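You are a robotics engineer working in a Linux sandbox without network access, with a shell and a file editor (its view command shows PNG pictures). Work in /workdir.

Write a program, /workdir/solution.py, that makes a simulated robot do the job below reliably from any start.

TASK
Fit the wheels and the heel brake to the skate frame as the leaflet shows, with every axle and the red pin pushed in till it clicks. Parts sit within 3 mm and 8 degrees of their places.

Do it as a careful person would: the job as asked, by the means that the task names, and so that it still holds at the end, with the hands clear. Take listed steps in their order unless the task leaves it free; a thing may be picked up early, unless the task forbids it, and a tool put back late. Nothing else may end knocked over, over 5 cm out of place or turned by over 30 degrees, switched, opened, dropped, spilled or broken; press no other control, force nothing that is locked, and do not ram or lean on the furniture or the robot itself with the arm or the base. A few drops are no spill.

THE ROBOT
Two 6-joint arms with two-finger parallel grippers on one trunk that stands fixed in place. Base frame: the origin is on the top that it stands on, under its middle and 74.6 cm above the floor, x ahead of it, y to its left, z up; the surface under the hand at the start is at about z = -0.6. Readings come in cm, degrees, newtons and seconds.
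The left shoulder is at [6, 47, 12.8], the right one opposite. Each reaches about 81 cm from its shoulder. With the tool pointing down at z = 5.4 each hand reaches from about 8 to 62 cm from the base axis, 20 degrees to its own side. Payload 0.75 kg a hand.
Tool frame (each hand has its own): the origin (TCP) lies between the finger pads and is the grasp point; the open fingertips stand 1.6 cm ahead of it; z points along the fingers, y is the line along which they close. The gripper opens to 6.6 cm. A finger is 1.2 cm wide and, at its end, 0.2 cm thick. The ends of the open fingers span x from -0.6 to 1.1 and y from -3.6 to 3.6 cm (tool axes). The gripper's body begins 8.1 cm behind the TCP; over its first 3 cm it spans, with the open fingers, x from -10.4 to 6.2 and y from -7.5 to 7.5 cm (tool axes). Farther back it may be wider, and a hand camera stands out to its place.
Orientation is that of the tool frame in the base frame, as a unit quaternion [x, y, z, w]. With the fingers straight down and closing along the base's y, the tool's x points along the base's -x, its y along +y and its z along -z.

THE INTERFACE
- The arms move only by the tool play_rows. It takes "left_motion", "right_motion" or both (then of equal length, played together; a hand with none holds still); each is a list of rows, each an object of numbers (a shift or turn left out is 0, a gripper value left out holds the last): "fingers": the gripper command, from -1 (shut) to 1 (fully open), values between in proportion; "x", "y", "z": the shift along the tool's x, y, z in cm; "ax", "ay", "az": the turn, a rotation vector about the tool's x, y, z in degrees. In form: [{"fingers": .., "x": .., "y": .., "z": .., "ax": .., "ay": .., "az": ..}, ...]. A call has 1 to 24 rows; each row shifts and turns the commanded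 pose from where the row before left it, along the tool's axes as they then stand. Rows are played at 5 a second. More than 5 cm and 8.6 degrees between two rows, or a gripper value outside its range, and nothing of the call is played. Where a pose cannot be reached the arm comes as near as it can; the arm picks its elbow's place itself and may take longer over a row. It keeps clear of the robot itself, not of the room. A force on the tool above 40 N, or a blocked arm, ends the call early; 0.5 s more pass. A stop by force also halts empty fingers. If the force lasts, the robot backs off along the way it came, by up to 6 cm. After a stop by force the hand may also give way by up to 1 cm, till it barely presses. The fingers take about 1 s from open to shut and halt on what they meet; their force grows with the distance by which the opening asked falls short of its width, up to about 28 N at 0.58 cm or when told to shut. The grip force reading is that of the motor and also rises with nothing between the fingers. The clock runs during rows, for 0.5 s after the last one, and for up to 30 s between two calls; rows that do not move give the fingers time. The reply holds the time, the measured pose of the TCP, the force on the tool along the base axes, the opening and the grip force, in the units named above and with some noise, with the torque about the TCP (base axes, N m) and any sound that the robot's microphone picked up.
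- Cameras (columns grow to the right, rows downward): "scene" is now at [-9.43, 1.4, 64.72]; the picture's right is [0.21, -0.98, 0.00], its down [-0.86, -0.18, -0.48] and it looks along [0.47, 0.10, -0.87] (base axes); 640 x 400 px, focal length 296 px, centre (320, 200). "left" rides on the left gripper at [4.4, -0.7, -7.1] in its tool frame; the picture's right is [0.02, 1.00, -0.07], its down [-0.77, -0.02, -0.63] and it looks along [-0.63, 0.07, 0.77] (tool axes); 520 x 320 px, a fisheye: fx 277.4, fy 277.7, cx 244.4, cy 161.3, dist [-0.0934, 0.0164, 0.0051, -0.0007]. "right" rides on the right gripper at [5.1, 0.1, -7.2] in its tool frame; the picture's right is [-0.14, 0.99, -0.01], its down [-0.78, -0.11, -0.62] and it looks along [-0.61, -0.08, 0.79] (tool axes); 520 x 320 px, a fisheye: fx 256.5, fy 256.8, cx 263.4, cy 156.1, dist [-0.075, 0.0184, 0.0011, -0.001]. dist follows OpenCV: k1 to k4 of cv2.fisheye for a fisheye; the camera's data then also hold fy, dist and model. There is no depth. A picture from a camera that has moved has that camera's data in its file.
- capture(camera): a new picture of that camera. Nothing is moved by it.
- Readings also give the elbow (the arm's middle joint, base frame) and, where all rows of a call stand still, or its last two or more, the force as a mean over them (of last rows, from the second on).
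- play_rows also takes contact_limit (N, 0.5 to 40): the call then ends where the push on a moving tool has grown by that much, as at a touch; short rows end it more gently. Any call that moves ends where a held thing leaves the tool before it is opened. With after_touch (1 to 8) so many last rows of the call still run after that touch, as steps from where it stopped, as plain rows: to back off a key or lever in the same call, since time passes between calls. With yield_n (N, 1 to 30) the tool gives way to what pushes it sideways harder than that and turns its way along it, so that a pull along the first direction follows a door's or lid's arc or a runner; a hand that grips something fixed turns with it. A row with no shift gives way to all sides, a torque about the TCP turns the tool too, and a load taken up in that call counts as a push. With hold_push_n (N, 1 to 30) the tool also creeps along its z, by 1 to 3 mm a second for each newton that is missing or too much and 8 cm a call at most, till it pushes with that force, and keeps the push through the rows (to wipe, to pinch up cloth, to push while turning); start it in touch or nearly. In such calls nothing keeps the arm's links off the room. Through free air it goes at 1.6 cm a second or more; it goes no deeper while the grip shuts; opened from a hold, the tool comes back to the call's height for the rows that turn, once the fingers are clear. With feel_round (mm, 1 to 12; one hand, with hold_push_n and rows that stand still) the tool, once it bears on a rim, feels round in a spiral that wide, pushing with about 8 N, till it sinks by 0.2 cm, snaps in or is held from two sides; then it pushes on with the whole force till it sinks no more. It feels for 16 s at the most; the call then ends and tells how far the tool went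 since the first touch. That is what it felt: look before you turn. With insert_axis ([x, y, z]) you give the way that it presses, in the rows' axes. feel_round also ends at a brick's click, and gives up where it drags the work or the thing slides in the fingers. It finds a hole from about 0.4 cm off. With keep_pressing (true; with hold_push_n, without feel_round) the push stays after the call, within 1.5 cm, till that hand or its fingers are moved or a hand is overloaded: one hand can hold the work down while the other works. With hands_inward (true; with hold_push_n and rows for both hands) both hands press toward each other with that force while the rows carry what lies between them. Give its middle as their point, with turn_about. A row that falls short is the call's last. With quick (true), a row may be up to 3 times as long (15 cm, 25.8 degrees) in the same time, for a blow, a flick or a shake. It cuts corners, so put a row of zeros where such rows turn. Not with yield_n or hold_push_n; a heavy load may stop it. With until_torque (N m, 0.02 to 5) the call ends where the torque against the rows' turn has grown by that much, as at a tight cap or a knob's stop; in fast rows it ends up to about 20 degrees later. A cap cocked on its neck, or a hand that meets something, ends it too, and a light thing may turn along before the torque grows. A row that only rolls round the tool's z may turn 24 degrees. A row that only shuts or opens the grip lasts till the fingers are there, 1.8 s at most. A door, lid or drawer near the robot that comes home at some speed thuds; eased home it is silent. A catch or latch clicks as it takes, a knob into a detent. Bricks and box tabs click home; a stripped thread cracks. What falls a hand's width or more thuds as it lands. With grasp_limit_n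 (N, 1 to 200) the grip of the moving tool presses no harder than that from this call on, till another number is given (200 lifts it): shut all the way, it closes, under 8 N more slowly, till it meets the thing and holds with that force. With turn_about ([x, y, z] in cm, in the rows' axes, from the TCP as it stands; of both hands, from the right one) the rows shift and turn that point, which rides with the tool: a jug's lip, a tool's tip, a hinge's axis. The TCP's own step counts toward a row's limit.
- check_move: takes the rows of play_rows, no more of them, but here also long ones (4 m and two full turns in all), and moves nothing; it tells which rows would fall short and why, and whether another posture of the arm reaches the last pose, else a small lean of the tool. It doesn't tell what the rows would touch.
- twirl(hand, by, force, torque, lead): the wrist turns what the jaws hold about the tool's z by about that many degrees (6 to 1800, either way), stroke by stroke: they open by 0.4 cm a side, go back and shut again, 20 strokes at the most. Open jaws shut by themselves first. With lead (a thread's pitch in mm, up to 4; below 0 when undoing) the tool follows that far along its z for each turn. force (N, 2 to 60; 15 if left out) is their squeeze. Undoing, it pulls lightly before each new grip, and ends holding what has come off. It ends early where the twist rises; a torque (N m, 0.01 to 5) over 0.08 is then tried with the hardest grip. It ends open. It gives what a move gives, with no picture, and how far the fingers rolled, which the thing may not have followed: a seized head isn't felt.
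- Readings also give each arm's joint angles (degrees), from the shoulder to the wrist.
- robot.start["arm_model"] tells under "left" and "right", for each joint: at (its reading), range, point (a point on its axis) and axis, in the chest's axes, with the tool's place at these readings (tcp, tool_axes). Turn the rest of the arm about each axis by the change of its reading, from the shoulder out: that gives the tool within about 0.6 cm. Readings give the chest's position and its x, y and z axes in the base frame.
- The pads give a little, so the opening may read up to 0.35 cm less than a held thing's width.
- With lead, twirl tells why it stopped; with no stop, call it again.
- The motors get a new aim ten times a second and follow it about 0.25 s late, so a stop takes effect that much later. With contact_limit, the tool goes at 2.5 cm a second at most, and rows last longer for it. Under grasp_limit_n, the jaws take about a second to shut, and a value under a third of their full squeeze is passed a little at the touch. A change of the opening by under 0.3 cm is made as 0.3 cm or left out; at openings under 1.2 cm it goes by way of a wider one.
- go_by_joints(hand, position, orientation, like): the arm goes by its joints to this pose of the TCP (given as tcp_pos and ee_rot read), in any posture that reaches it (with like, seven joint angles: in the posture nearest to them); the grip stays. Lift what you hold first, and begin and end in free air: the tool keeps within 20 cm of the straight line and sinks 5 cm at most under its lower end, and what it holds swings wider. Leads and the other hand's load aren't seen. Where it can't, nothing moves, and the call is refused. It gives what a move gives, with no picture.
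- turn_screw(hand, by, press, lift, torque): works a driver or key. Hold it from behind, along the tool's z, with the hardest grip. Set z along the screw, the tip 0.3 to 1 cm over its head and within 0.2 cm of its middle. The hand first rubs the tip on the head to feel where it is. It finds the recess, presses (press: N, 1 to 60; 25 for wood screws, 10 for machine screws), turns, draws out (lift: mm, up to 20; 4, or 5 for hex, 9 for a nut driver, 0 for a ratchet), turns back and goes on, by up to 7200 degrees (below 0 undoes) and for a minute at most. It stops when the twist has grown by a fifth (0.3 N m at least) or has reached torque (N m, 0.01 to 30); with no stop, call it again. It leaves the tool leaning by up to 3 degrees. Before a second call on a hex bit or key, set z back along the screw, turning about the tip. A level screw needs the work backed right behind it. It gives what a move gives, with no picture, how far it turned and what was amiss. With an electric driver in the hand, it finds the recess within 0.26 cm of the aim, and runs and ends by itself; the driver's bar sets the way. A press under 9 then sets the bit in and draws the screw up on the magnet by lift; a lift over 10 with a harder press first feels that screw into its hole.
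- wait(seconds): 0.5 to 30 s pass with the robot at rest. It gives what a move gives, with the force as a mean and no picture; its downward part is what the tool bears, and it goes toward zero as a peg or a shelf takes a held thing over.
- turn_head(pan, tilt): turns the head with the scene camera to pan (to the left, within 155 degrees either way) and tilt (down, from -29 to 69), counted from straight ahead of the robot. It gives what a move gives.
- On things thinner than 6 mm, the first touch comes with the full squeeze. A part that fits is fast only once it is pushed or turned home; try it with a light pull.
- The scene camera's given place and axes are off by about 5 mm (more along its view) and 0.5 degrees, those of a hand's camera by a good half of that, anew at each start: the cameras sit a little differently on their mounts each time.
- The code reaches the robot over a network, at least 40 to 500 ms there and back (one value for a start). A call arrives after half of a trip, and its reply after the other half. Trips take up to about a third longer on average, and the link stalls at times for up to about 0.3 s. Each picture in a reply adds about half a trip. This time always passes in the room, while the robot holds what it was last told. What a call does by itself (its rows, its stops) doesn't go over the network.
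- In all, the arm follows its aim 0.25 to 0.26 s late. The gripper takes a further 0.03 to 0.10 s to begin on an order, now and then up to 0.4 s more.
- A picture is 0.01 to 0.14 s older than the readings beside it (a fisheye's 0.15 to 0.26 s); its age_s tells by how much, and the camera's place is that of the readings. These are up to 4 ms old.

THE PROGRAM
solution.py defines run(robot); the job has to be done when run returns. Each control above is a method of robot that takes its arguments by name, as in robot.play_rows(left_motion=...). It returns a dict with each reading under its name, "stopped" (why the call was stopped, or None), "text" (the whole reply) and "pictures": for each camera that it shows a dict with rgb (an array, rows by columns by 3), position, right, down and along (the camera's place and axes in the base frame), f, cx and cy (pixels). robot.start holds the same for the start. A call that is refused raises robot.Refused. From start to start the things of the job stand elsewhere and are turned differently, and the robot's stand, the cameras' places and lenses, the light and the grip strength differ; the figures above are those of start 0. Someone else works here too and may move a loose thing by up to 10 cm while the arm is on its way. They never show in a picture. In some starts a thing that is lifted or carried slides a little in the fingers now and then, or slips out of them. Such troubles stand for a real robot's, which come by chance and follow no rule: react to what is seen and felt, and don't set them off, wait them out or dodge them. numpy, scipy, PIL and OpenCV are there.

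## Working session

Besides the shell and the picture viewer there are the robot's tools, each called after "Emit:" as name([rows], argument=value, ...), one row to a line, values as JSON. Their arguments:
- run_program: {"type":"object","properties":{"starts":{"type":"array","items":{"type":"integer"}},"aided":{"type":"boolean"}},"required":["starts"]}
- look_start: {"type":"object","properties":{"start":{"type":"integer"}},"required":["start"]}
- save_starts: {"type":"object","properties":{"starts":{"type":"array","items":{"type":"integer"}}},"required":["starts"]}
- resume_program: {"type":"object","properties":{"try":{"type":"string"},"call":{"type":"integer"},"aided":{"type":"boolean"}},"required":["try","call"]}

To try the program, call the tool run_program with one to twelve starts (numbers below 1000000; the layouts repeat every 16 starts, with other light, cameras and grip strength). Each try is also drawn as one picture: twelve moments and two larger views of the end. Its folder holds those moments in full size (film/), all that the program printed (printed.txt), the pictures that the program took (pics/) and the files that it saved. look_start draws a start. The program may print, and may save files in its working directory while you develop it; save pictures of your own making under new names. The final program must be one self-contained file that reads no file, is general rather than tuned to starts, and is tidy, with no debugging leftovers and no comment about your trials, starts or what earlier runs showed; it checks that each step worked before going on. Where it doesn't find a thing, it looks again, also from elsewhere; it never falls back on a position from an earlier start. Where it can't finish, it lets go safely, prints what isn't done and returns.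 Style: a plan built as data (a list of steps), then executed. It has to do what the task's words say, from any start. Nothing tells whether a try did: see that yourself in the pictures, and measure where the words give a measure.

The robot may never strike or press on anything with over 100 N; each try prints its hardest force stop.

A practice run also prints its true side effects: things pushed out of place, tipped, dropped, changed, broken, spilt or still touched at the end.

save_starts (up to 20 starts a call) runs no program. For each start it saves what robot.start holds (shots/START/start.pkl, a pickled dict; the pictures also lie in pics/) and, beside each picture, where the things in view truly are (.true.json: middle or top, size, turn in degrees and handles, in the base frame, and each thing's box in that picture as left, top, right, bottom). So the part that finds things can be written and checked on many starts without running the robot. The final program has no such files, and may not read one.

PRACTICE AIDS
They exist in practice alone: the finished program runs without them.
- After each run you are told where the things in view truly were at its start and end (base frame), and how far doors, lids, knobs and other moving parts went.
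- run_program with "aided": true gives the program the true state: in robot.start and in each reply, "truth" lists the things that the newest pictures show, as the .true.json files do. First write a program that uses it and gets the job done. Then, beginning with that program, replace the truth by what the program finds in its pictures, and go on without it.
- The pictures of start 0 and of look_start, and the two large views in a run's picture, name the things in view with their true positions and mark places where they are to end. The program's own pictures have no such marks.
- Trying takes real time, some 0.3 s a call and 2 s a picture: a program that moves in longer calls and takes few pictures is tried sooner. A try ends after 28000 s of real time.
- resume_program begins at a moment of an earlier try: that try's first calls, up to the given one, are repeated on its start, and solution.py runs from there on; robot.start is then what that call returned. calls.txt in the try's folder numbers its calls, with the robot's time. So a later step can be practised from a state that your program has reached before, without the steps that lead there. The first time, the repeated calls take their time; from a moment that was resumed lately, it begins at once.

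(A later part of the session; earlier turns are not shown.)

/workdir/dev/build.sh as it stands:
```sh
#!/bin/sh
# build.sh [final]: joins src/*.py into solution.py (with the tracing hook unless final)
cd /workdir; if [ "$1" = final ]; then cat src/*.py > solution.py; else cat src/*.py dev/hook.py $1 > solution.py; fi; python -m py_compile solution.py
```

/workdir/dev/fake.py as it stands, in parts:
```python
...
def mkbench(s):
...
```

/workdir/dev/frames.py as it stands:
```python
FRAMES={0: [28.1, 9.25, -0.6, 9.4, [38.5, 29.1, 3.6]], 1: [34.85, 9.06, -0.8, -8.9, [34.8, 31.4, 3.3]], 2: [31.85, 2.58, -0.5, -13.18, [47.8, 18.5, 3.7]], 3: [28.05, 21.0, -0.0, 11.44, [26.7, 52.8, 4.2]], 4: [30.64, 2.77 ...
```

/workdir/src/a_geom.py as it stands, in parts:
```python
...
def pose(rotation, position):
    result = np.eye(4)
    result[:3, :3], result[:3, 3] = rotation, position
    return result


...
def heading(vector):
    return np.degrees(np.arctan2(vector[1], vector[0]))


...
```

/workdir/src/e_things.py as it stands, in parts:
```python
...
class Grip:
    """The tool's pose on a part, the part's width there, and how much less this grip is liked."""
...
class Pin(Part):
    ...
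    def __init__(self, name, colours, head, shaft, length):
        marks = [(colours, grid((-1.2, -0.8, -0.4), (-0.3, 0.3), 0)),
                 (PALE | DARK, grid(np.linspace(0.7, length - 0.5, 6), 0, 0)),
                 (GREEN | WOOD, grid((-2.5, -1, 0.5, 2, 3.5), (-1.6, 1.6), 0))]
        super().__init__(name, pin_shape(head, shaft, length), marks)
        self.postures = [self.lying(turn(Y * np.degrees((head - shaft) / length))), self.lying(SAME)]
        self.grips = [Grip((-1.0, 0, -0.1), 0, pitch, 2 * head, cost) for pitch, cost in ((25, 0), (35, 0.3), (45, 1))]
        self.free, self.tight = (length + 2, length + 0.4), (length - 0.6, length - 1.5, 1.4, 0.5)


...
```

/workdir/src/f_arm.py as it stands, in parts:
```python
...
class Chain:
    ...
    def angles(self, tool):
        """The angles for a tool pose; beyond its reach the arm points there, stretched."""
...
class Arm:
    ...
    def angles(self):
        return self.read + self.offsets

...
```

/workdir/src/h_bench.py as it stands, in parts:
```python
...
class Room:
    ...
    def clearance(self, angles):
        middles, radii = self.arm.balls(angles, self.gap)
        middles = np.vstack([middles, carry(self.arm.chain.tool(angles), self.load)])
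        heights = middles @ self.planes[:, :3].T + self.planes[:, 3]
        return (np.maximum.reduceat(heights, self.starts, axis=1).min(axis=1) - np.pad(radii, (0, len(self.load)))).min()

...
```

```bash
cd /workdir && cat src/i_job.py dev/hook.py dev/fake.py dev/show.py dev/tools.py
```

```text
# ---------------------------------------------------------------- the job

class Step:
    """One line of the leaflet: which part goes where on which thing."""

    def __init__(self, part, where, onto, seat):
        self.part, self.where, self.onto, self.seat = part, where, onto, seat

    def __str__(self):
        return f"{self.part} {self.where}"


def make_plan():
    wheels = zip((4, 3, 2, 1), ("white", "orange", "orange", "white"))
    hub = {number: shift(0, y, AXLE_HEIGHT) for number, y in enumerate(AXLE_PLACES, 1)}
    return [*(Step(f"{colour} wheel", f"into place {number}", "skate frame", hub[number]) for number, colour in wheels),
            *(Step("gold axle", f"through wheel {number}", "skate frame", hub[number] @ shift(-FRAME_SIDE * X))
              for number in (1, 2, 3)),
            Step("brake holder", "onto the heel", "skate frame", HOLDER_SEAT),
            Step("black axle", "through the holder and wheel 4", "skate frame", hub[4] @ shift(-HOLDER_SIDE * X)),
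            Step("brake pad", "into the holder", "brake holder", shift(POCKET_FLOOR * Z)),
            Step("red pin", "through the holder and the pad", "brake holder", shift(-HOLDER_SIDE, 0, PIN_HEIGHT))]


class Fitter:
    """Carries out one step of the plan."""

    HOVER = shift(1.5, 0, -6.5)
    SPARE_GAP = 1.6

    def __init__(self, bench, step):
        self.bench, self.step = bench, step
        self.base = next(thing for thing in bench.things if thing.name == step.onto)
        self.part = self.arm = self.grip = self.pick = self.place = None

    def seat(self, distance=0, part=None):
        """The part's pose at this distance before its seat."""
        return self.base.pose @ self.step.seat @ shift(-distance * (part or self.part).way)

    def goal(self, distance):
        return self.seat(distance) @ inv(self.part.local)

    @property
    def way(self):
        return self.seat()[:3, :3] @ self.part.way

    def choose(self, parts):
        """Picks the part, the arm and the grip that are handiest both where the part is and at its seat."""
        options = []
        for part, arm in itertools.product(parts, self.bench.arms):
            room = self.bench.room(arm, without=part)
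            here, seat, before = part.pose, self.seat(0, part), self.seat(part.free[0], part)
            for grip in part.grips:
                room.gap = grip.width + self.SPARE_GAP
                holds = [twin @ grip.pose for twin in part.twins]
                picks = [room.cost([here @ hold, here @ hold @ self.HOVER, shift(4 * Z) @ here @ hold]) for hold in holds]
                if min(picks) < np.inf:
                    room.gap = grip.width + 0.8
                    places = [room.cost([seat @ hold, before @ hold, seat @ hold @ shift(-3 * Z)]) for hold in holds]
                    options.append((min(picks) + min(places) + grip.cost, part, arm, grip,
                                    holds[np.argmin(picks)], holds[np.argmin(places)]))
        cost, *choice = min(options, key=lambda option: option[0], default=[np.inf])
        if cost == np.inf:
            raise Trouble(f"no hand can take the {self.step.part} to its place")
        self.part, self.arm, self.grip, self.pick, self.place = choice

    def fetch(self):
        bench = self.bench
        parts = [part for part in bench.parts if part.name == self.step.part and not part.fitted]
        if not all(part.found for part in parts):
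            bench.survey(parts)
        self.choose(parts)
        base = self.part.bearer if isinstance(self.part.bearer, Stand) else self.part
        if not base.seen_close:
            self.arm.set_gap(Arm.WIDEST)
            view = bench.look_at(self.arm, base.pose[:3, 3], 18 if base is self.part else 27)
            if base is self.part:
                bench.find(base, view)
            bench.locate(self.part, view)
            self.choose(parts)
        self.grasp()

    def grasp(self):
        bench, arm, part = self.bench, self.arm, self.part
        arm.set_gap(self.grip.width + self.SPARE_GAP)
        bench.go(arm, part.pose @ self.pick @ self.HOVER)
        for back, within in ((2.8, 0.2), (0, 0.12), (0, 0.1)):
            before = part.pose
            bench.locate(part, arm.look())
            change = difference(part.pose, before)
            if norm(change[:3]) > 0.4 + 0.5 * back or norm(change[3:]) > 10:
                arm.slide(before @ self.pick @ shift(-6 * Z))
                raise Trouble(f"the {part.name} has moved")
            arm.settle(part.pose @ self.pick @ shift(-back * Z), within)
        slip = difference(inv(arm.pose) @ part.pose @ self.pick, SAME) * [1, 0, 1, 0, 1, 0]
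        arm.set_gap(0)
        if abs(arm.gap + 0.15 - self.grip.width) > 0.45:
            raise Trouble(f"the fingers missed the {part.name}")
        part.bearer, part.local = arm, moved(SAME, slip) @ inv(self.place)
        arm.slide(shift(4 * Z) @ arm.pose, 0.6, ORIGIN)
        self.check_hold(arm.look())

    def check_hold(self, view):
        """Sees how the part sits in the fingers."""
        arm, part = self.arm, self.part
        if arm.gap < self.grip.width - 0.7:
            part.bearer = None
            raise Trouble(f"the {part.name} slipped out of the fingers")
        twists = leeway(arm.pose @ shift(FINGERTIP), (0.1, 0.03, 0.1), (1, 2.5, 1))
        fit = view.fit(part.shape, part.pose, twists, self.bench.screen(part))
        if fit.share > 0.45:
            part.put(fit.pose)

    def watch(self):
        view = self.arm.look()
        self.bench.see_frame(self.arm, view)
        if self.base is not self.bench.frame:
            self.bench.refit(self.base, view, 0.04, 0.25)
        self.check_hold(view)

    def short_of(self, distance):
        return difference(self.goal(distance), self.arm.pose)[:3] @ self.way

    def feel_round(self, reach):
        """Circles outward and back, bearing lightly on what is in the way."""
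        arm = self.arm
        middle = self.goal(max(self.short_of(0) - 0.45, -0.15))
        across = np.linalg.svd([self.way])[2][1:]
        radii = reach * np.interp(np.arange(44), (0, 24, 38, 43), (0.2, 1, 0.5, 0))
        phases = np.radians(40) * np.arange(44)
        offsets = (radii * [np.cos(phases), np.sin(phases)]).T @ across
        arm.follow([arm.chain.angles(shift(offset) @ middle) for offset in offsets], ORIGIN)

    def advance(self, distance):
        """Moves the part on through a tight place, feeling for it where the part sits up."""
        for reach in (0, 0.12, 0.22, 0.32):
            if reach:
                self.feel_round(reach)
            self.arm.slide(self.goal(distance), 0.25, ORIGIN)
            self.watch()
            if self.short_of(distance) < 0.25:
                return
        raise Trouble(f"the {self.part.name} doesn't go in")

    def push_home(self):
        arm, clicks = self.arm, self.arm.clicks
        for force in (3, 7, 11, 15, 19, 23, 27, 31):
            arm.slide(self.goal(0), 0.25, force * self.way)
            if arm.clicks > clicks or self.short_of(0) < -0.4:
                break
        arm.slide(arm.pose, force=ORIGIN)
        return arm.clicks > clicks

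    def insert(self):
        arm, part = self.arm, self.part
        self.bench.go(arm, self.goal(part.free[0]))
        self.watch()
        arm.settle(self.goal(part.free[1]), 0.15, self.way)
        self.watch()
        arm.settle(self.goal(part.free[1]), 0.07, self.way)
        for distance in part.tight:
            self.advance(distance)
        if part.clicks:
            print("click", self.push_home())

    def release(self):
        arm, part = self.arm, self.part
        arm.set_gap(self.grip.width + 0.8)
        part.put(self.seat(), self.base)
        arm.slide(arm.pose @ shift(-3 * Z), 0.8, ORIGIN)
        arm.set_gap(Arm.WIDEST)
        view = arm.look()
        self.bench.see_frame(arm, view)
        seen = self.bench.refit(part, view, 0.2, 2)
        print(self.step, seen, difference(inv(self.seat()) @ part.pose, SAME).round(2))
        part.fitted = True

    def carry_out(self):
        self.fetch()
        self.insert()
        self.release()


def run(robot):
    bench = Bench(robot)
    bench.survey(bench.things)
    for arm in reversed(bench.arms):
        bench.calibrate(arm)
    for step in make_plan():
        Fitter(bench, step).carry_out()


# ======== dev only: tracing
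import pickle as _pk, time as _tm, sys as _sys
np.set_printoptions(precision=2,suppress=True,linewidth=200)
_S=dict(n=0,truth=[],bench=None,t=0,depth=0,pic=0,F={}); _FITS=[]; _OUT=open('trace.txt','w')
def _f(v): return ' '.join('%.2f'%x for x in np.ravel(v))
def _tr(*a): print('%4d'%_S['n'],' '*_S['depth'],*a,file=_OUT,flush=True)
class _Robot:
    def __init__(s,r): s._r=r; s.start=r.start; s.Refused=r.Refused
    def __getattr__(s,name):
        def call(**kw):
            try: r=getattr(s._r,name)(**kw)
            except Exception as e: _tr('REFUSED',name,e); raise
            _S['n']+=1; _S['t']=r.get('time_s',_S['t'])
            if name=='capture': _S['truth']=r.get('truth',[]); _S['pic']='%03d_%s'%(_S['n'],kw['camera'])
            if 'left_force' in r: _S['F']={h:r.get(h+'_mean force',r[h+'_force']) for h in('left','right')}; _S['G']={h:r[h+'_gripper_force'] for h in('left','right')}
            odd=[l for l in r['text'].split('\n') if not l.startswith(('time_s','left_','right_','chest','head pan','left joints','right joints','truth'))]
            if odd and name!='capture' and odd!=['every row is in reach']: _tr('  !!',' | '.join(odd)[:400])
            return r
        return call
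def _true(part):
    c=carry(part.pose,(part.shape.samples[:,0].min(0)+part.shape.samples[:,0].max(0))/2)
    T=[t for t in _S['truth'] if t['name']==part.name]
    if not T: return ''
    t=min(T,key=lambda t:norm(c-t['centre'])); F=_S['bench'].frame.pose
    return 'est-true %s yaw %.1f tilt %s'%(_f((c-t['centre'])@F[:3,:3]),(heading(part.pose[:,0])-t['yaw'])%180-90,t['tilt'])
def _wrap(cls,name,after=None,before=None):
    f=getattr(cls,name,None)
    if f is None: return
    def g(s,*a,**k):
        if before: _tr(name,before(s,*a,**k))
        _S['depth']+=1
        try: r=f(s,*a,**k)
        except Trouble as e:
            if not hasattr(e,'told'): e.told=1; _tr('TROUBLE',e)
            raise
        finally: _S['depth']-=1
        if after:
            t=after(s,r,*a,**k)
            if t: _tr(name+':',t)
        return r
    setattr(cls,name,g)
_fit=View.fit
def _fit2(s,shape,guess,twists,screen=Shape(),**k):
    r=_fit(s,shape,guess,twists,screen,**k); who=_sys._getframe(1).f_code.co_name
    if who!='find':
        _FITS.append(dict(pic=_S['pic'],who=who,cam=s.pose,shape=(shape.samples,shape.solids),guess=guess,twists=twists,screen=screen.solids,pose=r.pose,share=r.share))
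        _tr('fit#%d'%(len(_FITS)-1),who,'share %.2f seen %d mix %.1f'%(r.share,r.seen,norm(r.mix) if r.mix is not None else -1))
    return r
View.fit=_fit2
def _state(s):
    d=difference(inv(s.seat())@s.part.pose,SAME); h=difference(s.part.local@s.place@shift(FINGERTIP),shift(FINGERTIP))
    return 'at %s | hand %s gap %.2f %s'%(_f(d),_f(h),s.arm.gap,_true(s.part))
_wrap(Arm,'slide',lambda s,r,goal,speed=1,force=None:None if force is None else 'miss %s force %.0f read %s'%(_f(difference(s.pose,goal)[:3]@_S['bench'].frame.pose[:3,:3]),norm(force),s and _S['F'][s.side]))
_wrap(Arm,'settle',lambda s,r,goal,*a:'miss %s'%_f(difference(s.pose,goal)))
_wrap(Arm,'set_gap',lambda s,r,g,**k:'%.2f -> %.2f (%.0f N)'%(g,s.gap,_S['G'][s.side]) if g==0 else None)
_wrap(Bench,'travel',lambda s,r,arm,goal,*a:'%s q %s at %s'%(arm.side,arm.angles.round().astype(int),arm.pose[:3,3].round(1)))
_wrap(Bench,'find',lambda s,r,t,v,*a:'%s %s'%(t.name,r and (_f(t.pose[:3,3]),_f(t.pose[2,:3]),_true(t))))
_wrap(Bench,'locate',lambda s,r,t,v,*a:'%s %s %s'%(t.name,_f(t.pose[:3,3]),_true(t)))
_wrap(Bench,'calibrate',lambda s,r,a:'%s %s frame %s'%(a.side,_f(s.calibration.state[s.calibration.blocks[a][::2]]),_f(s.frame.pose[:3,3])))
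_wrap(Fitter,'choose',lambda s,r,*a,**k:'%s %s tilt pick %.0f place %.0f width %.1f'%(s.arm.side,s.part.pose[:3,3].round(1),angle_between((s.part.pose@s.pick)[:3,2],-Z),angle_between((s.seat()@s.place)[:3,2],-Z),s.grip.width))
_wrap(Fitter,'check_hold',lambda s,r,*a,**k:_state(s))
for _n in ('advance','feel_round','push_home','release','grasp','press_home'): _wrap(Fitter,_n,None,lambda s,*a,**k:str(a))
_wrap(Fitter,'carry_out',None,lambda s:'======== %s t=%.0f cpu=%.0f'%(s.step,_S['t'],_tm.process_time()))
_init=Bench.__init__
def _init2(s,r): _S['bench']=s; _init(s,r)
Bench.__init__=_init2
_run=run
def run(robot):
    try: _run(_Robot(robot))
    finally:
        _pk.dump(_FITS,open('fits.pkl','wb')); _tr('END t=%.0f cpu=%.0f'%(_S['t'],_tm.process_time()))
# offline planner check from the true places of each layout (no pictures)
exec(open('/workdir/dev/tools.py').read()); exec(open('/workdir/dev/frames.py').read())
class R: pass
def mkbench(s):
    r=R(); r.start=pickle.load(open(f'/workdir/shots/{s}/start.pkl','rb')); b=Bench(r); f=FRAMES[s%16]
    T=max((truth(s),truth((s+16)%32)),key=len); lv=[t for t in T if t['name']=='wheel rack'][0]['foot_top_z'][0]
    b.calibration=Calibration(b.arms,standing((f[0],f[1],lv),f[3])); b.frame.put(b.calibration.pose,b.calibration)
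    for t in T:
        g=standing((*t['centre'][:2],lv),t['yaw']+90)
        o={'skate leaflet':(b.things[1],(-9.55,0,0)),'wheel rack':(b.rack,ORIGIN),'axle rest':(b.rest,ORIGIN),'brake holder':(b.holder,(0,-2.7,0)),'brake pad':(b.parts[1],ORIGIN)}.get(t['name'])
        if o: o[0].put(g@shift(o[1]),b.calibration)
    for a in b.arms: a.read=a.home*1.
    return b
if __name__=='__main__':
  for s in map(int,sys.argv[1:]):
    b=mkbench(s); out=[]; t0=time.time()
    def mv(a,T):
        q=a.chain.angles(T); p=b.room(a).route(q); a.read=q; return a.lengths(p).sum()
    for step in make_plan():
        f=Fitter(b,step); parts=[p for p in b.parts if p.name==step.part and not p.fitted]
        try:
            if not parts[0].found: raise Trouble('unknown')
            f.choose(parts); a,p=f.arm,f.part; a.gap=f.grip.width+1.6
            tp=angle_between((p.pose@f.pick)[:3,2],-Z); mv(a,p.pose@f.pick@f.HOVER); m1=a.chain.margin(a.chain.angles(p.pose@f.pick))
            a.read=a.chain.angles(shift(4*Z)@p.pose@f.pick); p.bearer,p.local=a,inv(f.place); a.gap=f.grip.width
            mv(a,f.goal(p.free[0])); m=a.chain.margin(a.read); out.append('%s%.0f/%.0f(%.0f,%.0f)'%(a.side[0],tp,angle_between(a.pose[:3,2],-Z),m1,m))
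            a.read=a.chain.angles(f.goal(0)@shift(-3*Z))
        except Trouble as e: out.append('[%s]'%e); p=f.part=f.part or parts[0]
        p.put(f.seat(),f.base); p.fitted=True
    print(s,'%.0fs'%(time.time()-t0),*out)
# show.py RUN cols scale fit-numbers... : overlays of logged fits -> /tmp/a.png
exec(open('/workdir/dev/tools.py').read())
d=glob.glob('/workdir/runs/'+sys.argv[1])[0]; F=pickle.load(open(d+'/fits.pkl','rb')); ims=[]
for k in map(int,sys.argv[4:]):
    f=F[k]; v=View(loadpic(f"{d}/pics/{f['pic']}.png")); v.pose=f['cam']
    ims.append(draw(v,[Shape(*f['shape']).at(f['pose'])],Shape(solids=f['screen']),float(sys.argv[3]),label='#%d %s %s %.2f'%(k,f['pic'],f['who'],f['share'])))
sheet(ims,int(sys.argv[2]))
import json,pickle,glob,sys,os,time
for f in sorted(glob.glob('/workdir/src/*.py')): exec(compile(open(f).read(),f,'exec'))
np.set_printoptions(precision=2,suppress=True,linewidth=170)
def loadpic(path):
    j=json.load(open(path[:-4]+'.json')); j['rgb']=cv2.imread(path)[...,::-1]; return j
def draw(v,items,screen=Shape(),sc=2,edges=False,label='',crop=None):
    im=cv2.resize((255*(v.rgb[...,::-1]/255)**.75).astype(np.uint8),None,fx=sc,fy=sc,interpolation=cv2.INTER_CUBIC)
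    if edges:
        for p in (v.edges+.5)*sc: im[min(int(p[1]),im.shape[0]-1),min(int(p[0]),im.shape[1]-1)]=(255,255,0)
    for s in items:
        P,A=v.outline(s,screen)
        if not len(P): continue
        _,miss,tr=v.match(P,A)
        for p,m,t in zip((v.project(P)+.5)*sc,miss,tr):
            cv2.circle(im,(int(p[0]),int(p[1])),1 if sc>=2 else 0,(0,255,0) if abs(m)<1.2 and t>.3 else (0,0,255),-1)
    if crop is not None:
        c,w,h=crop; im=cv2.getRectSubPix(im,(int(w*sc),int(h*sc)),tuple(float(round(x*sc))+.5 for x in c))
    if v.fisheye is not None: im=np.ascontiguousarray(im[::-1,::-1])
    cv2.putText(im,label,(4,14),0,.5,(0,255,255),1)
    return im
def sheet(ims,cols,out='/tmp/a.png'):
    h=max(i.shape[0] for i in ims); w=max(i.shape[1] for i in ims)
    M=np.zeros(((len(ims)+cols-1)//cols*h,cols*w,3),np.uint8)
    for k,i in enumerate(ims): M[k//cols*h:k//cols*h+i.shape[0],k%cols*w:k%cols*w+i.shape[1]]=i
    cv2.imwrite(out,M)
def measure(build,par,obs,fixed=(),its=6,sig=.3,tols=None):
    """bundle adjustment of a shape's dimensions. obs: list of [view, pose, twists, screen]"""
    names=[k for k in par if k not in fixed]; par=dict(par); p0=dict(par); mixes=[np.zeros(len(o[2])) for o in obs]
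    for it in range(its):
        tol=(tols or [2,1.5,1.2,1,.8,.8,.8,.8,.8,.8])[it]
        S=build(**par); tree=cKDTree(S.samples[:,0]); D=[]
        key=lambda s:np.c_[s.samples[:,0],.3*s.samples[:,1]]
        for k in names:
            S2=build(**{**par,k:par[k]+.004}); d,i=cKDTree(key(S2)).query(key(S)); dd=(S2.samples[i,0]-S.samples[:,0])
            t=S.samples[:,2]; n=S.samples[:,1]; dd-=t*(dd*t).sum(1)[:,None]; c=~t.any(1); dd[c]=n[c]*(dd[c]*n[c]).sum(1)[:,None]
            dd/=.004; dd[norm(dd,axis=1)>4]=0; D.append(dd)
        D=np.array(D); Hs=np.eye(len(names))/sig**2; g=np.array([p0[k]-par[k] for k in names])/sig**2; keep=[]; sh=[]
        for o,mix in zip(obs,mixes):
            v,T,tw,scr=o[:4]; P,A=v.outline(S.at(T),scr,2.0); i=tree.query(carry(inv(T),P))[1]
            ac,miss,tr=v.match(P,A); w=.3*tr/(1+(miss/tol/1.5)**2)**2; sh.append((np.minimum(1.5*tr,1)*np.exp(-.5*(miss/1.1)**2)).mean())
            Jp=((v.project(P+.01*D[:,i]@T[:3,:3].T)-v.project(P))/.01*ac).sum(2); Jx=(v.flow(P,tw)*ac).sum(2)
            Hx=inv((Jx*w)@Jx.T+np.eye(len(tw))); B=(Jp*w)@Jx.T; gx=(Jx*w)@miss-mix
            Hs+=(Jp*w)@Jp.T-B@Hx@B.T; g+=(Jp*w)@miss-B@Hx@gx; keep.append((Hx,B,gx,P.mean(0)))
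        d=np.linalg.solve(Hs,g)
        for k,x in zip(names,d): par[k]+=x
        for o,mix,(Hx,B,gx,m) in zip(obs,mixes,keep):
            dx=Hx@(gx-B.T@d); mix+=dx; s,w=np.split(dx@o[2],2); o[1]=shift(s+np.cross(w,m))@turn(np.degrees(w),m)@o[1]
    sd=dict(zip(names,np.sqrt(np.diag(inv(Hs)))))
    print('share',np.mean(sh).round(3)); print(', '.join('%s=%.3f'%(k,par[k])+('(%.2f)'%sd[k] if sd.get(k,0)>.015 else '') for k in par))
    return par
def rpose(r,h): return pose(Rotation.from_quat(r[h+'_ee_rot']).as_matrix(),r[h+'_tcp_pos'])
def shots(path):
    L=pickle.load(open(path,'rb')); last=None
    for i,e in enumerate(L):
        if 'left_tcp_pos' in e[2]: last=e[2]
        for h,p in e[2]['pictures'].items(): yield i,h,p,last
def cview(o):
    v=View(o['pic']); v.pose=o['cam']; return v
def truth(s):
    return json.load(open(f'/workdir/shots/{s}/pics/000_scene.true.json'))['things']
PAL=dict(pale=(220,220,220),green=(60,120,60),wood=(70,120,160),orange=(0,128,255),gold=(0,255,255),red=(0,0,255),blue=(255,80,0),dark=(30,30,30))
def paint(rgb):
    o=np.zeros(rgb.shape,np.uint8)
    for k,m in colour_masks(rgb).items(): o[m]=PAL[k]
    return o
def parked(s,k=1):
    if s in (3,7,9): return pickle.load(open(f'/workdir/runs/007_start{s}/scene.pkl','rb'))['pictures']['scene']
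    return pickle.load(open(f'/workdir/dev/scene{s}.pkl','rb'))[k]
```

View /workdir/start0/pics/000_scene.png

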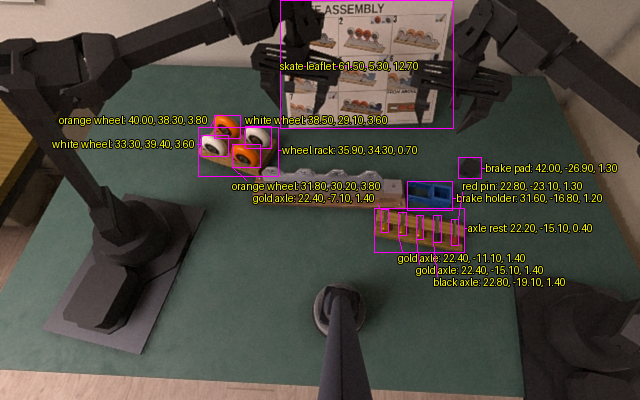

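```bash
cd /workdir && cat > /tmp/d.py <<'E'
__name__='x'
exec(open('/workdir/dev/fake.py').read())
for s in range(16):
    b=mkbench(s); a=b.arms[1]
    print(s,'rest',b.rest.pose[:2,3].round(0),round(heading(b.rest.pose[:,0])),'frame',b.frame.pose[:2,3].round(0),round(heading(b.frame.pose[:,0])))
    for p in (b.rest.parts[0],b.rest.parts[4]):
        room=b.room(a,without=p); room.gap=3.2
        print('   ',*[ '%s c%.1f'%(a.chain.angles(p.pose@g.pose).round().astype(int),room.clearance(a.chain.angles(p.pose@g.pose))) for g in p.grips[:1]+[Grip((-1.0, 0, -0.1), 0, 0,1)]])
E
python /tmp/d.py
```

```text
0 rest [ 22. -15.] 0 frame [28.  9.] 9
    [ 82  32  95 -31  54 101] c0.3 [70 33 88  0 58 70] c0.5
    [ 77   8 130 -38  43 105] c0.3 [ 59  11 121   0  48  59] c0.5
1 rest [ 20. -28.] -28 frame [35.  9.] -9
    [ 74  21 114 -30  56 122] c0.3 [ 58  17 114   0  49  86] c0.5
    [ 86  -5 144 -28  55 133] c-0.1 [ 54 -12 145   0  47  82] c0.0
2 rest [ 10. -15.] -18 frame [32.  3.] -13
    [ 95  36  88 -25  68 125] c-0.2 [ 83  30  94   0  56 101] c0.5
    [108  15 121 -23  61 140] c0.3 [ 90   5 128   0  47 108] c0.5
3 rest [ 20. -16.] -6 frame [28. 21.] 11
    [ 85  31  95 -30  58 108] c0.3 [72 31 92  0 58 78] c0.5
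    [ 85   7 130 -34  49 115] c0.3 [ 64   6 126   0  48  70] c0.5
4 rest [ 26. -32.] 17 frame [31.  3.] 9
    [ 70   0 137 -38  33  84] c0.3 [ 54   8 123   0  48  37] c0.5
    [ 18 -18 152  -1  22   2] c0.3 [ 18  -2 134   0  48   1] c0.5
5 rest [ 16. -22.] 14 frame [34. 10.] -9
    [ 95  18 118 -35  46 106] c0.3 [ 79  19 111   0  50  65] c0.5
    [ 85  -9 148 -39  40 101] c0.3 [ 59  -3 137   0  46  45] c0.5
6 rest [ 24. -22.] 3 frame [26. 17.] 2
    [ 78  21 112 -34  46  99] c0.3 [ 64  24 103   0  54  61] c0.5
    [ 65  -4 142 -39  37  92] c0.3 [ 45   3 129   0  48  42] c0.5
7 rest [ 13. -20.] -37 frame [34. 12.] -9
    [ 85  31  95 -23  69 133] c0.3 [ 72  23 104   0  54 109] c0.5
    [103  13 123 -18  65 150] c0.3 [ 87  -1 133   0  48 124] c0.5
8 rest [ 12. -23.] 12 frame [33.  3.] -4
    [102  18 118 -34  49 113] c0.3 [ 85  17 114   0  49  73] c0.5
    [101 -11 149 -35  47 115] c-0.4 [ 69  -9 143   0  46  57] c0.5
9 rest [ 24. -29.] 41 frame [38. -3.] 7
    [ 75  -5 143 -34  24  63] c0.3 [ 63   6 126   0  47  22] c0.5
    [ 17  -8 146  28  22 -48] c0.3 [ 26   5 128   0  47 -15] c0.5
10 rest [ 24. -31.] 5 frame [31.  1.] 10
    [ 75   8 130 -39  39 100] c0.3 [ 57  12 120   0  48  52] c0.5
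    [ 44 -20 155 -32  30  65] c0.3 [ 26  -5 139   0  46  21] c0.5
11 rest [22. -9.] 43 frame [33. 16.] 4
    [ 86  27 104 -31  34  67] c0.3 [78 36 85  0 59 35] c0.5
    [ 62  15 123 -23  20  39] c0.3 [ 57  25 102   0  52  14] c0.5
12 rest [ 20. -33.] 17 frame [34. -2.] 8
    [ 87  -3 142 -40  38 101] c0.3 [ 65   3 132   0  46  48] c0.5
    [ 26 -38 161  -7  33  15] c-3.0 [ 21 -13 145   0  48   4] c0.5
13 rest [ 25. -18.] 21 frame [38.  9.] -5
    [ 80  22 112 -36  38  86] c0.3 [68 28 98  0 54 47] c0.5
    [ 57   3 136 -38  24  69] c0.3 [ 47  13 120   0  47  26] c0.5
14 rest [  7. -22.] -22 frame [29.  8.] -10
    [ 99  27 102 -23  67 134] c0.3 [ 86  19 110   0  52 108] c0.5
    [119   8 129 -17  64 151] c0.3 [101  -7 139   0  48 123] c0.5
15 rest [  9. -18.] 28 frame [34. 12.] -11
    [109  22 111 -34  48 104] c0.3 [ 94  23 105   0  52  66] c0.5
    [100  -4 143 -39  40 102] c0.3 [ 77   1 133   0  46  49] c0.5
```

```bash
cd /workdir && python - <<'E'
import re
p='src/e_things.py'; s=open(p).read()
s=s.replace("""        self.grips = [Grip((-1.0, 0, -0.1), 0, pitch, 2 * head, cost) for pitch, cost in ((25, 0), (35, 0.3), (45, 1))]
""","""        self.grips = [Grip((-back, 0, -0.1), 0, pitch, 2 * head, cost) for back, pitch, cost in
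                      ((1.2, 0, 3), (1.05, 12, 1.5), (1.0, 25, 0), (1.0, 35, 0.3), (1.0, 45, 1))]
""")
open(p,'w').write(s)
E
(python dev/fake.py 0 1 2 3 4 5 6 7 > /tmp/f1.txt &  python dev/fake.py 8 9 10 11 12 13 14 15 > /tmp/f2.txt; wait); cat /tmp/f1.txt /tmp/f2.txt; dev/build.sh
```

```text
0 11s l0/10(42,26) l0/0(41,35) l0/0(44,42) l0/0(46,46) l25/25(21,40) r25/32(34,31) r25/25(31,34) r0/0(39,41) r25/25(29,42) r0/0(43,40) r25/25(27,38)
1 17s l0/10(37,14) l0/0(41,28) l0/0(44,38) l0/0(43,43) r25/54(40,13) r25/38(36,23) r25/27(28,28) r0/0(38,41) r25/25(21,37) r0/0(30,40) r35/35(16,41)
2 9s l0/20(46,14) l0/10(45,24) l0/0(32,33) l0/0(33,39) l12/12(25,36) r25/27(25,22) r12/12(34,34) r0/0(34,47) r12/16(29,42) r0/0(30,46) r12/12(25,46)
3 7s l0/0(29,37) l0/0(29,43) l10/0(21,45) l10/0(21,42) l25/27(22,27) l25/25(8,35) r25/38(36,22) r20/20(34,29) r25/27(34,34) r20/20(15,26) r25/25(28,40)
4 9s l0/20(38,10) l0/10(24,27) l0/0(32,35) l0/0(43,42) r25/32(17,28) r25/25(14,31) r25/25(11,43) r0/0(38,44) r12/16(17,50) r0/0(35,43) r12/12(16,39)
5 8s l0/10(29,20) l0/0(40,32) l0/0(43,40) l0/0(40,43) r25/54(24,11) r25/38(28,21) r25/27(30,26) r0/0(33,40) r12/16(21,28) r0/0(41,40) r12/12(15,48)
6 20s l0/0(28,35) l0/0(26,42) l0/0(35,45) l20/0(23,45) r25/63(25,8) r25/46(30,21) r25/32(27,28) r0/0(36,31) r25/25(23,31) r0/0(38,32) r12/12(22,42)
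7 10s l0/10(50,28) l0/0(48,34) l0/0(44,40) l0/0(38,43) l25/25(22,26) l25/25(13,30) r25/32(27,28) r0/0(38,36) r25/25(23,31) r0/0(40,36) r25/25(18,43)
8 7s l0/20(42,12) l0/10(42,24) l0/0(46,34) l0/0(46,41) r25/38(23,22) r25/27(23,27) r25/25(23,36) r0/0(34,46) r12/16(18,43) r0/0(26,45) r0/0(15,46)
9 11s r50/0(11,36) l0/30(39,23) l0/10(44,18) l0/0(47,32) r25/27(8,30) r12/12(18,35) r12/12(18,44) r10/10(23,37) r12/16(18,48) r0/0(32,43) r12/12(18,35)
10 13s l0/30(41,25) l0/10(26,20) l0/0(34,34) l0/0(42,42) r25/27(23,26) r25/25(21,35) r25/25(14,40) r0/0(40,46) r12/16(15,50) r0/0(33,45) r12/12(11,36)
11 11s l0/0(28,28) l0/0(26,40) l30/0(21,45) l10/0(21,47) l12/12(21,31) r25/46(14,17) r25/32(11,27) r10/10(28,31) r12/16(23,36) [no free way for the right arm] r12/12(21,42)
12 5s l0/40(42,25) l0/20(31,21) l0/10(31,34) l0/0(43,38) r25/27(16,29) r12/12(15,35) r12/12(10,44) r0/0(33,46) r0/20(14,39) r0/0(38,45) r10/0(13,44)
13 10s l0/20(37,24) l0/0(31,21) l0/0(41,37) l0/0(42,42) r25/54(22,12) r25/38(19,23) r25/27(15,28) r0/0(41,36) r12/16(21,29) r0/0(28,38) r12/12(19,47)
14 16s l0/10(44,23) l0/0(38,33) l0/0(44,40) l0/0(47,43) r25/46(26,11) r25/32(22,20) r25/25(18,23) r0/0(41,44) r12/16(20,34) r0/0(35,43) r12/12(14,43)
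15 16s l0/10(49,27) l0/0(49,35) l0/0(37,40) l0/0(36,43) r25/63(19,8) r25/46(18,21) r12/23(24,29) r0/0(36,38) r12/12(25,32) r0/0(37,38) r12/12(20,45)
```

Emit:
run_program(starts=[0,6], aided=true)

```text
start 0: the program crashed; ended at 89 s after 35 calls; force stops 0; side effects: none; picture: runs/012_start0/film.png
truly, at the start (base frame, cm): white wheel middle [38.5, 29.1, 3.6], turned 81.0 degrees; orange wheel middle [31.8, 30.2, 3.8], turned 81.0 degrees; orange wheel middle [40.0, 38.3, 3.8], turned -100.0 degrees; white wheel middle [33.3, 39.4, 3.6], turned 81.0 degrees; brake holder middle [31.6, -16.8, 1.2], turned -91.0 degrees; brake pad middle [42.0, -26.9, 1.3], turned -109.0 degrees; gold axle middle [22.4, -7.1, 1.4], turned -90.0 degrees; gold axle middle [22.4, -11.1, 1.4], turned -90.0 degrees; gold axle middle [22.4, -15.1, 1.4], turned -90.0 degrees; black axle middle [22.8, -19.1, 1.4], turned -90.0 degrees; red pin middle [22.8, -23.1, 1.3], turned -90.0 degrees; axle rest middle [22.2, -15.1, 0.4], turned -90.0 degrees; wheel rack middle [35.9, 34.3, 0.7], turned -99.0 degrees; skate leaflet middle [61.5, 5.3, 12.7], turned -75.0 degrees
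truly, at the end (base frame, cm): white wheel middle [29.5, -2.1, 6.0], turned 99.0 degrees; orange wheel middle [31.7, 30.2, 3.8], turned 80.0 degrees; orange wheel middle [39.9, 38.4, 3.8], turned -101.0 degrees; white wheel middle [33.2, 39.4, 3.6], turned 80.0 degrees; brake holder middle [31.6, -16.8, 1.2], turned -91.0 degrees; brake pad middle [42.0, -26.9, 1.3], turned -109.0 degrees; gold axle middle [22.4, -7.1, 1.4], turned -90.0 degrees; gold axle middle [22.4, -11.1, 1.4], turned -90.0 degrees; gold axle middle [22.4, -15.1, 1.4], turned -90.0 degrees; black axle middle [22.8, -19.1, 1.4], turned -90.0 degrees; red pin middle [22.8, -23.1, 1.3], turned -90.0 degrees; axle rest middle [22.2, -15.1, 0.4], turned -90.0 degrees; skate leaflet middle [61.5, 5.3, 12.7], turned -75.0 degrees; wheel rack middle [35.8, 34.3, 0.7], turned -100.0 degrees
Traceback (most recent call last):
  File "solution.py", line 1479, in run
    try: _run(_Robot(robot))
         ~~~~^^^^^^^^^^^^^^^
  File "solution.py", line 1408, in run
    Fitter(bench, step).carry_out()
    ~~~~~~~~~~~~~~~~~~~~~~~~~~~~~^^
  File "solution.py", line 1442, in g
    try: r=f(s,*a,**k)
           ~^^^^^^^^^^
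  File "solution.py", line 1398, in carry_out
    self.insert()
    ~~~~~~~~~~~^^
  File "solution.py", line 1374, in insert
    self.bench.go(arm, self.goal(part.free[0]))
    ~~~~~~~~~~~~~^^^^^^^^^^^^^^^^^^^^^^^^^^^^^^
  File "solution.py", line 1115, in go
    self.travel(arm, goal)
    ~~~~~~~~~~~^^^^^^^^^^^
  File "solution.py", line 1442, in g
    try: r=f(s,*a,**k)
           ~^^^^^^^^^^
  File "solution.py", line 1106, in travel
    arm.follow(arm.paced(self.room(arm).route(angles), 4))
    ~~~~~~~~~~^^^^^^^^^^^^^^^^^^^^^^^^^^^^^^^^^^^^^^^^^^^^
  File "solution.py", line 879, in follow
    self.send(orders)
    ~~~~~~~~~^^^^^^^^
  File "solution.py", line 861, in send
    self.play(rows[first:first + 24])
    ~~~~~~~~~^^^^^^^^^^^^^^^^^^^^^^^^
  File "solution.py", line 847, in play
    raise Trouble(f"the {self.side} arm stopped: {reply['stopped'] or 'a pose is out of its reach'}")
<run_path>.Trouble: the left arm stopped: stopped in row 16 (left hand): the held thing left the tool; the commanded pose is now the measured one

start 6: the program crashed; ended at 350 s after 189 calls; force stops 0; side effects: sk axle1 is still touched; picture: runs/012_start6/film.png
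truly, at the start (base frame, cm): white wheel middle [26.9, 46.1, 4.1], turned 74.0 degrees; orange wheel middle [20.3, 47.9, 4.3], turned 74.0 degrees; orange wheel middle [29.3, 54.9, 4.3], turned 74.0 degrees; white wheel middle [22.8, 56.8, 4.1], turned 74.0 degrees; brake holder middle [38.5, -11.3, 1.8], turned -66.0 degrees; brake pad middle [31.1, -7.3, 1.8], turned -88.0 degrees; gold axle middle [23.8, -14.1, 1.9], turned -87.0 degrees; gold axle middle [24.0, -18.1, 1.9], turned -87.0 degrees; gold axle middle [24.2, -22.1, 1.9], turned -87.0 degrees; black axle middle [24.8, -26.1, 1.9], turned -87.0 degrees; red pin middle [25.0, -30.1, 1.8], turned -87.0 degrees; skate leaflet middle [55.9, 7.7, 13.2], turned -81.0 degrees; axle rest middle [24.0, -22.1, 1.0], turned -87.0 degrees; wheel rack middle [24.9, 51.5, 1.2], turned -106.0 degrees
truly, at the end (base frame, cm): white wheel middle [25.5, 29.1, 6.5], turned -87.0 degrees; orange wheel middle [25.8, 21.3, 6.5], turned -88.0 degrees; orange wheel middle [26.1, 13.6, 6.5], turned -88.0 degrees; white wheel middle [26.4, 5.8, 6.5], turned -88.0 degrees; brake holder middle [38.5, -11.3, 1.8], turned -66.0 degrees; brake pad middle [31.1, -7.3, 1.8], turned -88.0 degrees; gold axle middle [24.6, 29.1, 6.5], turned -88.0 degrees; gold axle middle [24.0, -18.1, 1.9], turned -87.0 degrees; gold axle middle [24.2, -22.1, 1.9], turned -87.0 degrees; black axle middle [24.8, -26.1, 1.9], turned -87.0 degrees; red pin middle [25.0, -30.1, 1.8], turned -87.0 degrees; wheel rack middle [24.6, 51.5, 1.2], turned -106.0 degrees; skate leaflet middle [55.9, 7.7, 13.2], turned -81.0 degrees
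white wheel into place 4 True [-0.04  0.01 -0.01  0.02  0.62 -0.37]
orange wheel into place 3 True [-0.   -0.02 -0.05  0.02 -0.18  0.18]
orange wheel into place 2 True [ 0.02 -0.01 -0.03  0.04 -0.07  0.13]
white wheel into place 1 True [-0.01 -0.03  0.05  0.03 -0.   -0.07]
Traceback (most recent call last):
  File "solution.py", line 1479, in run
    try: _run(_Robot(robot))
         ~~~~^^^^^^^^^^^^^^^
  File "solution.py", line 1408, in run
    Fitter(bench, step).carry_out()
    ~~~~~~~~~~~~~~~~~~~~~~~~~~~~~^^
  File "solution.py", line 1442, in g
    try: r=f(s,*a,**k)
           ~^^^^^^^^^^
  File "solution.py", line 1398, in carry_out
    self.insert()
    ~~~~~~~~~~~^^
  File "solution.py", line 1382, in insert
    print("click", self.push_home())
                   ~~~~~~~~~~~~~~^^
  File "solution.py", line 1442, in g
    try: r=f(s,*a,**k)
           ~^^^^^^^^^^
  File "solution.py", line 1366, in push_home
    arm.slide(self.goal(0), 0.25, force * self.way)
    ~~~~~~~~~^^^^^^^^^^^^^^^^^^^^^^^^^^^^^^^^^^^^^^
  File "solution.py", line 1442, in g
    try: r=f(s,*a,**k)
           ~^^^^^^^^^^
  File "solution.py", line 919, in slide
    self.follow(self.paced(self.line(goal), speed), force)
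    ~~~~~~~~~~~^^^^^^^^^^^^^^^^^^^^^^^^^^^^^^^^^^^^^^^^^^^
  File "solution.py", line 879, in follow
    self.send(orders)
    ~~~~~~~~~^^^^^^^^
  File "solution.py", line 861, in send
    self.play(rows[first:first + 24])
    ~~~~~~~~~^^^^^^^^^^^^^^^^^^^^^^^^
  File "solution.py", line 847, in play
    raise Trouble(f"the {self.side} arm stopped: {reply['stopped'] or 'a pose is out of its reach'}")
<run_path>.Trouble: the right arm stopped: stopped in row 5 (right hand): the arm was blocked; the commanded pose is now the measured one
```

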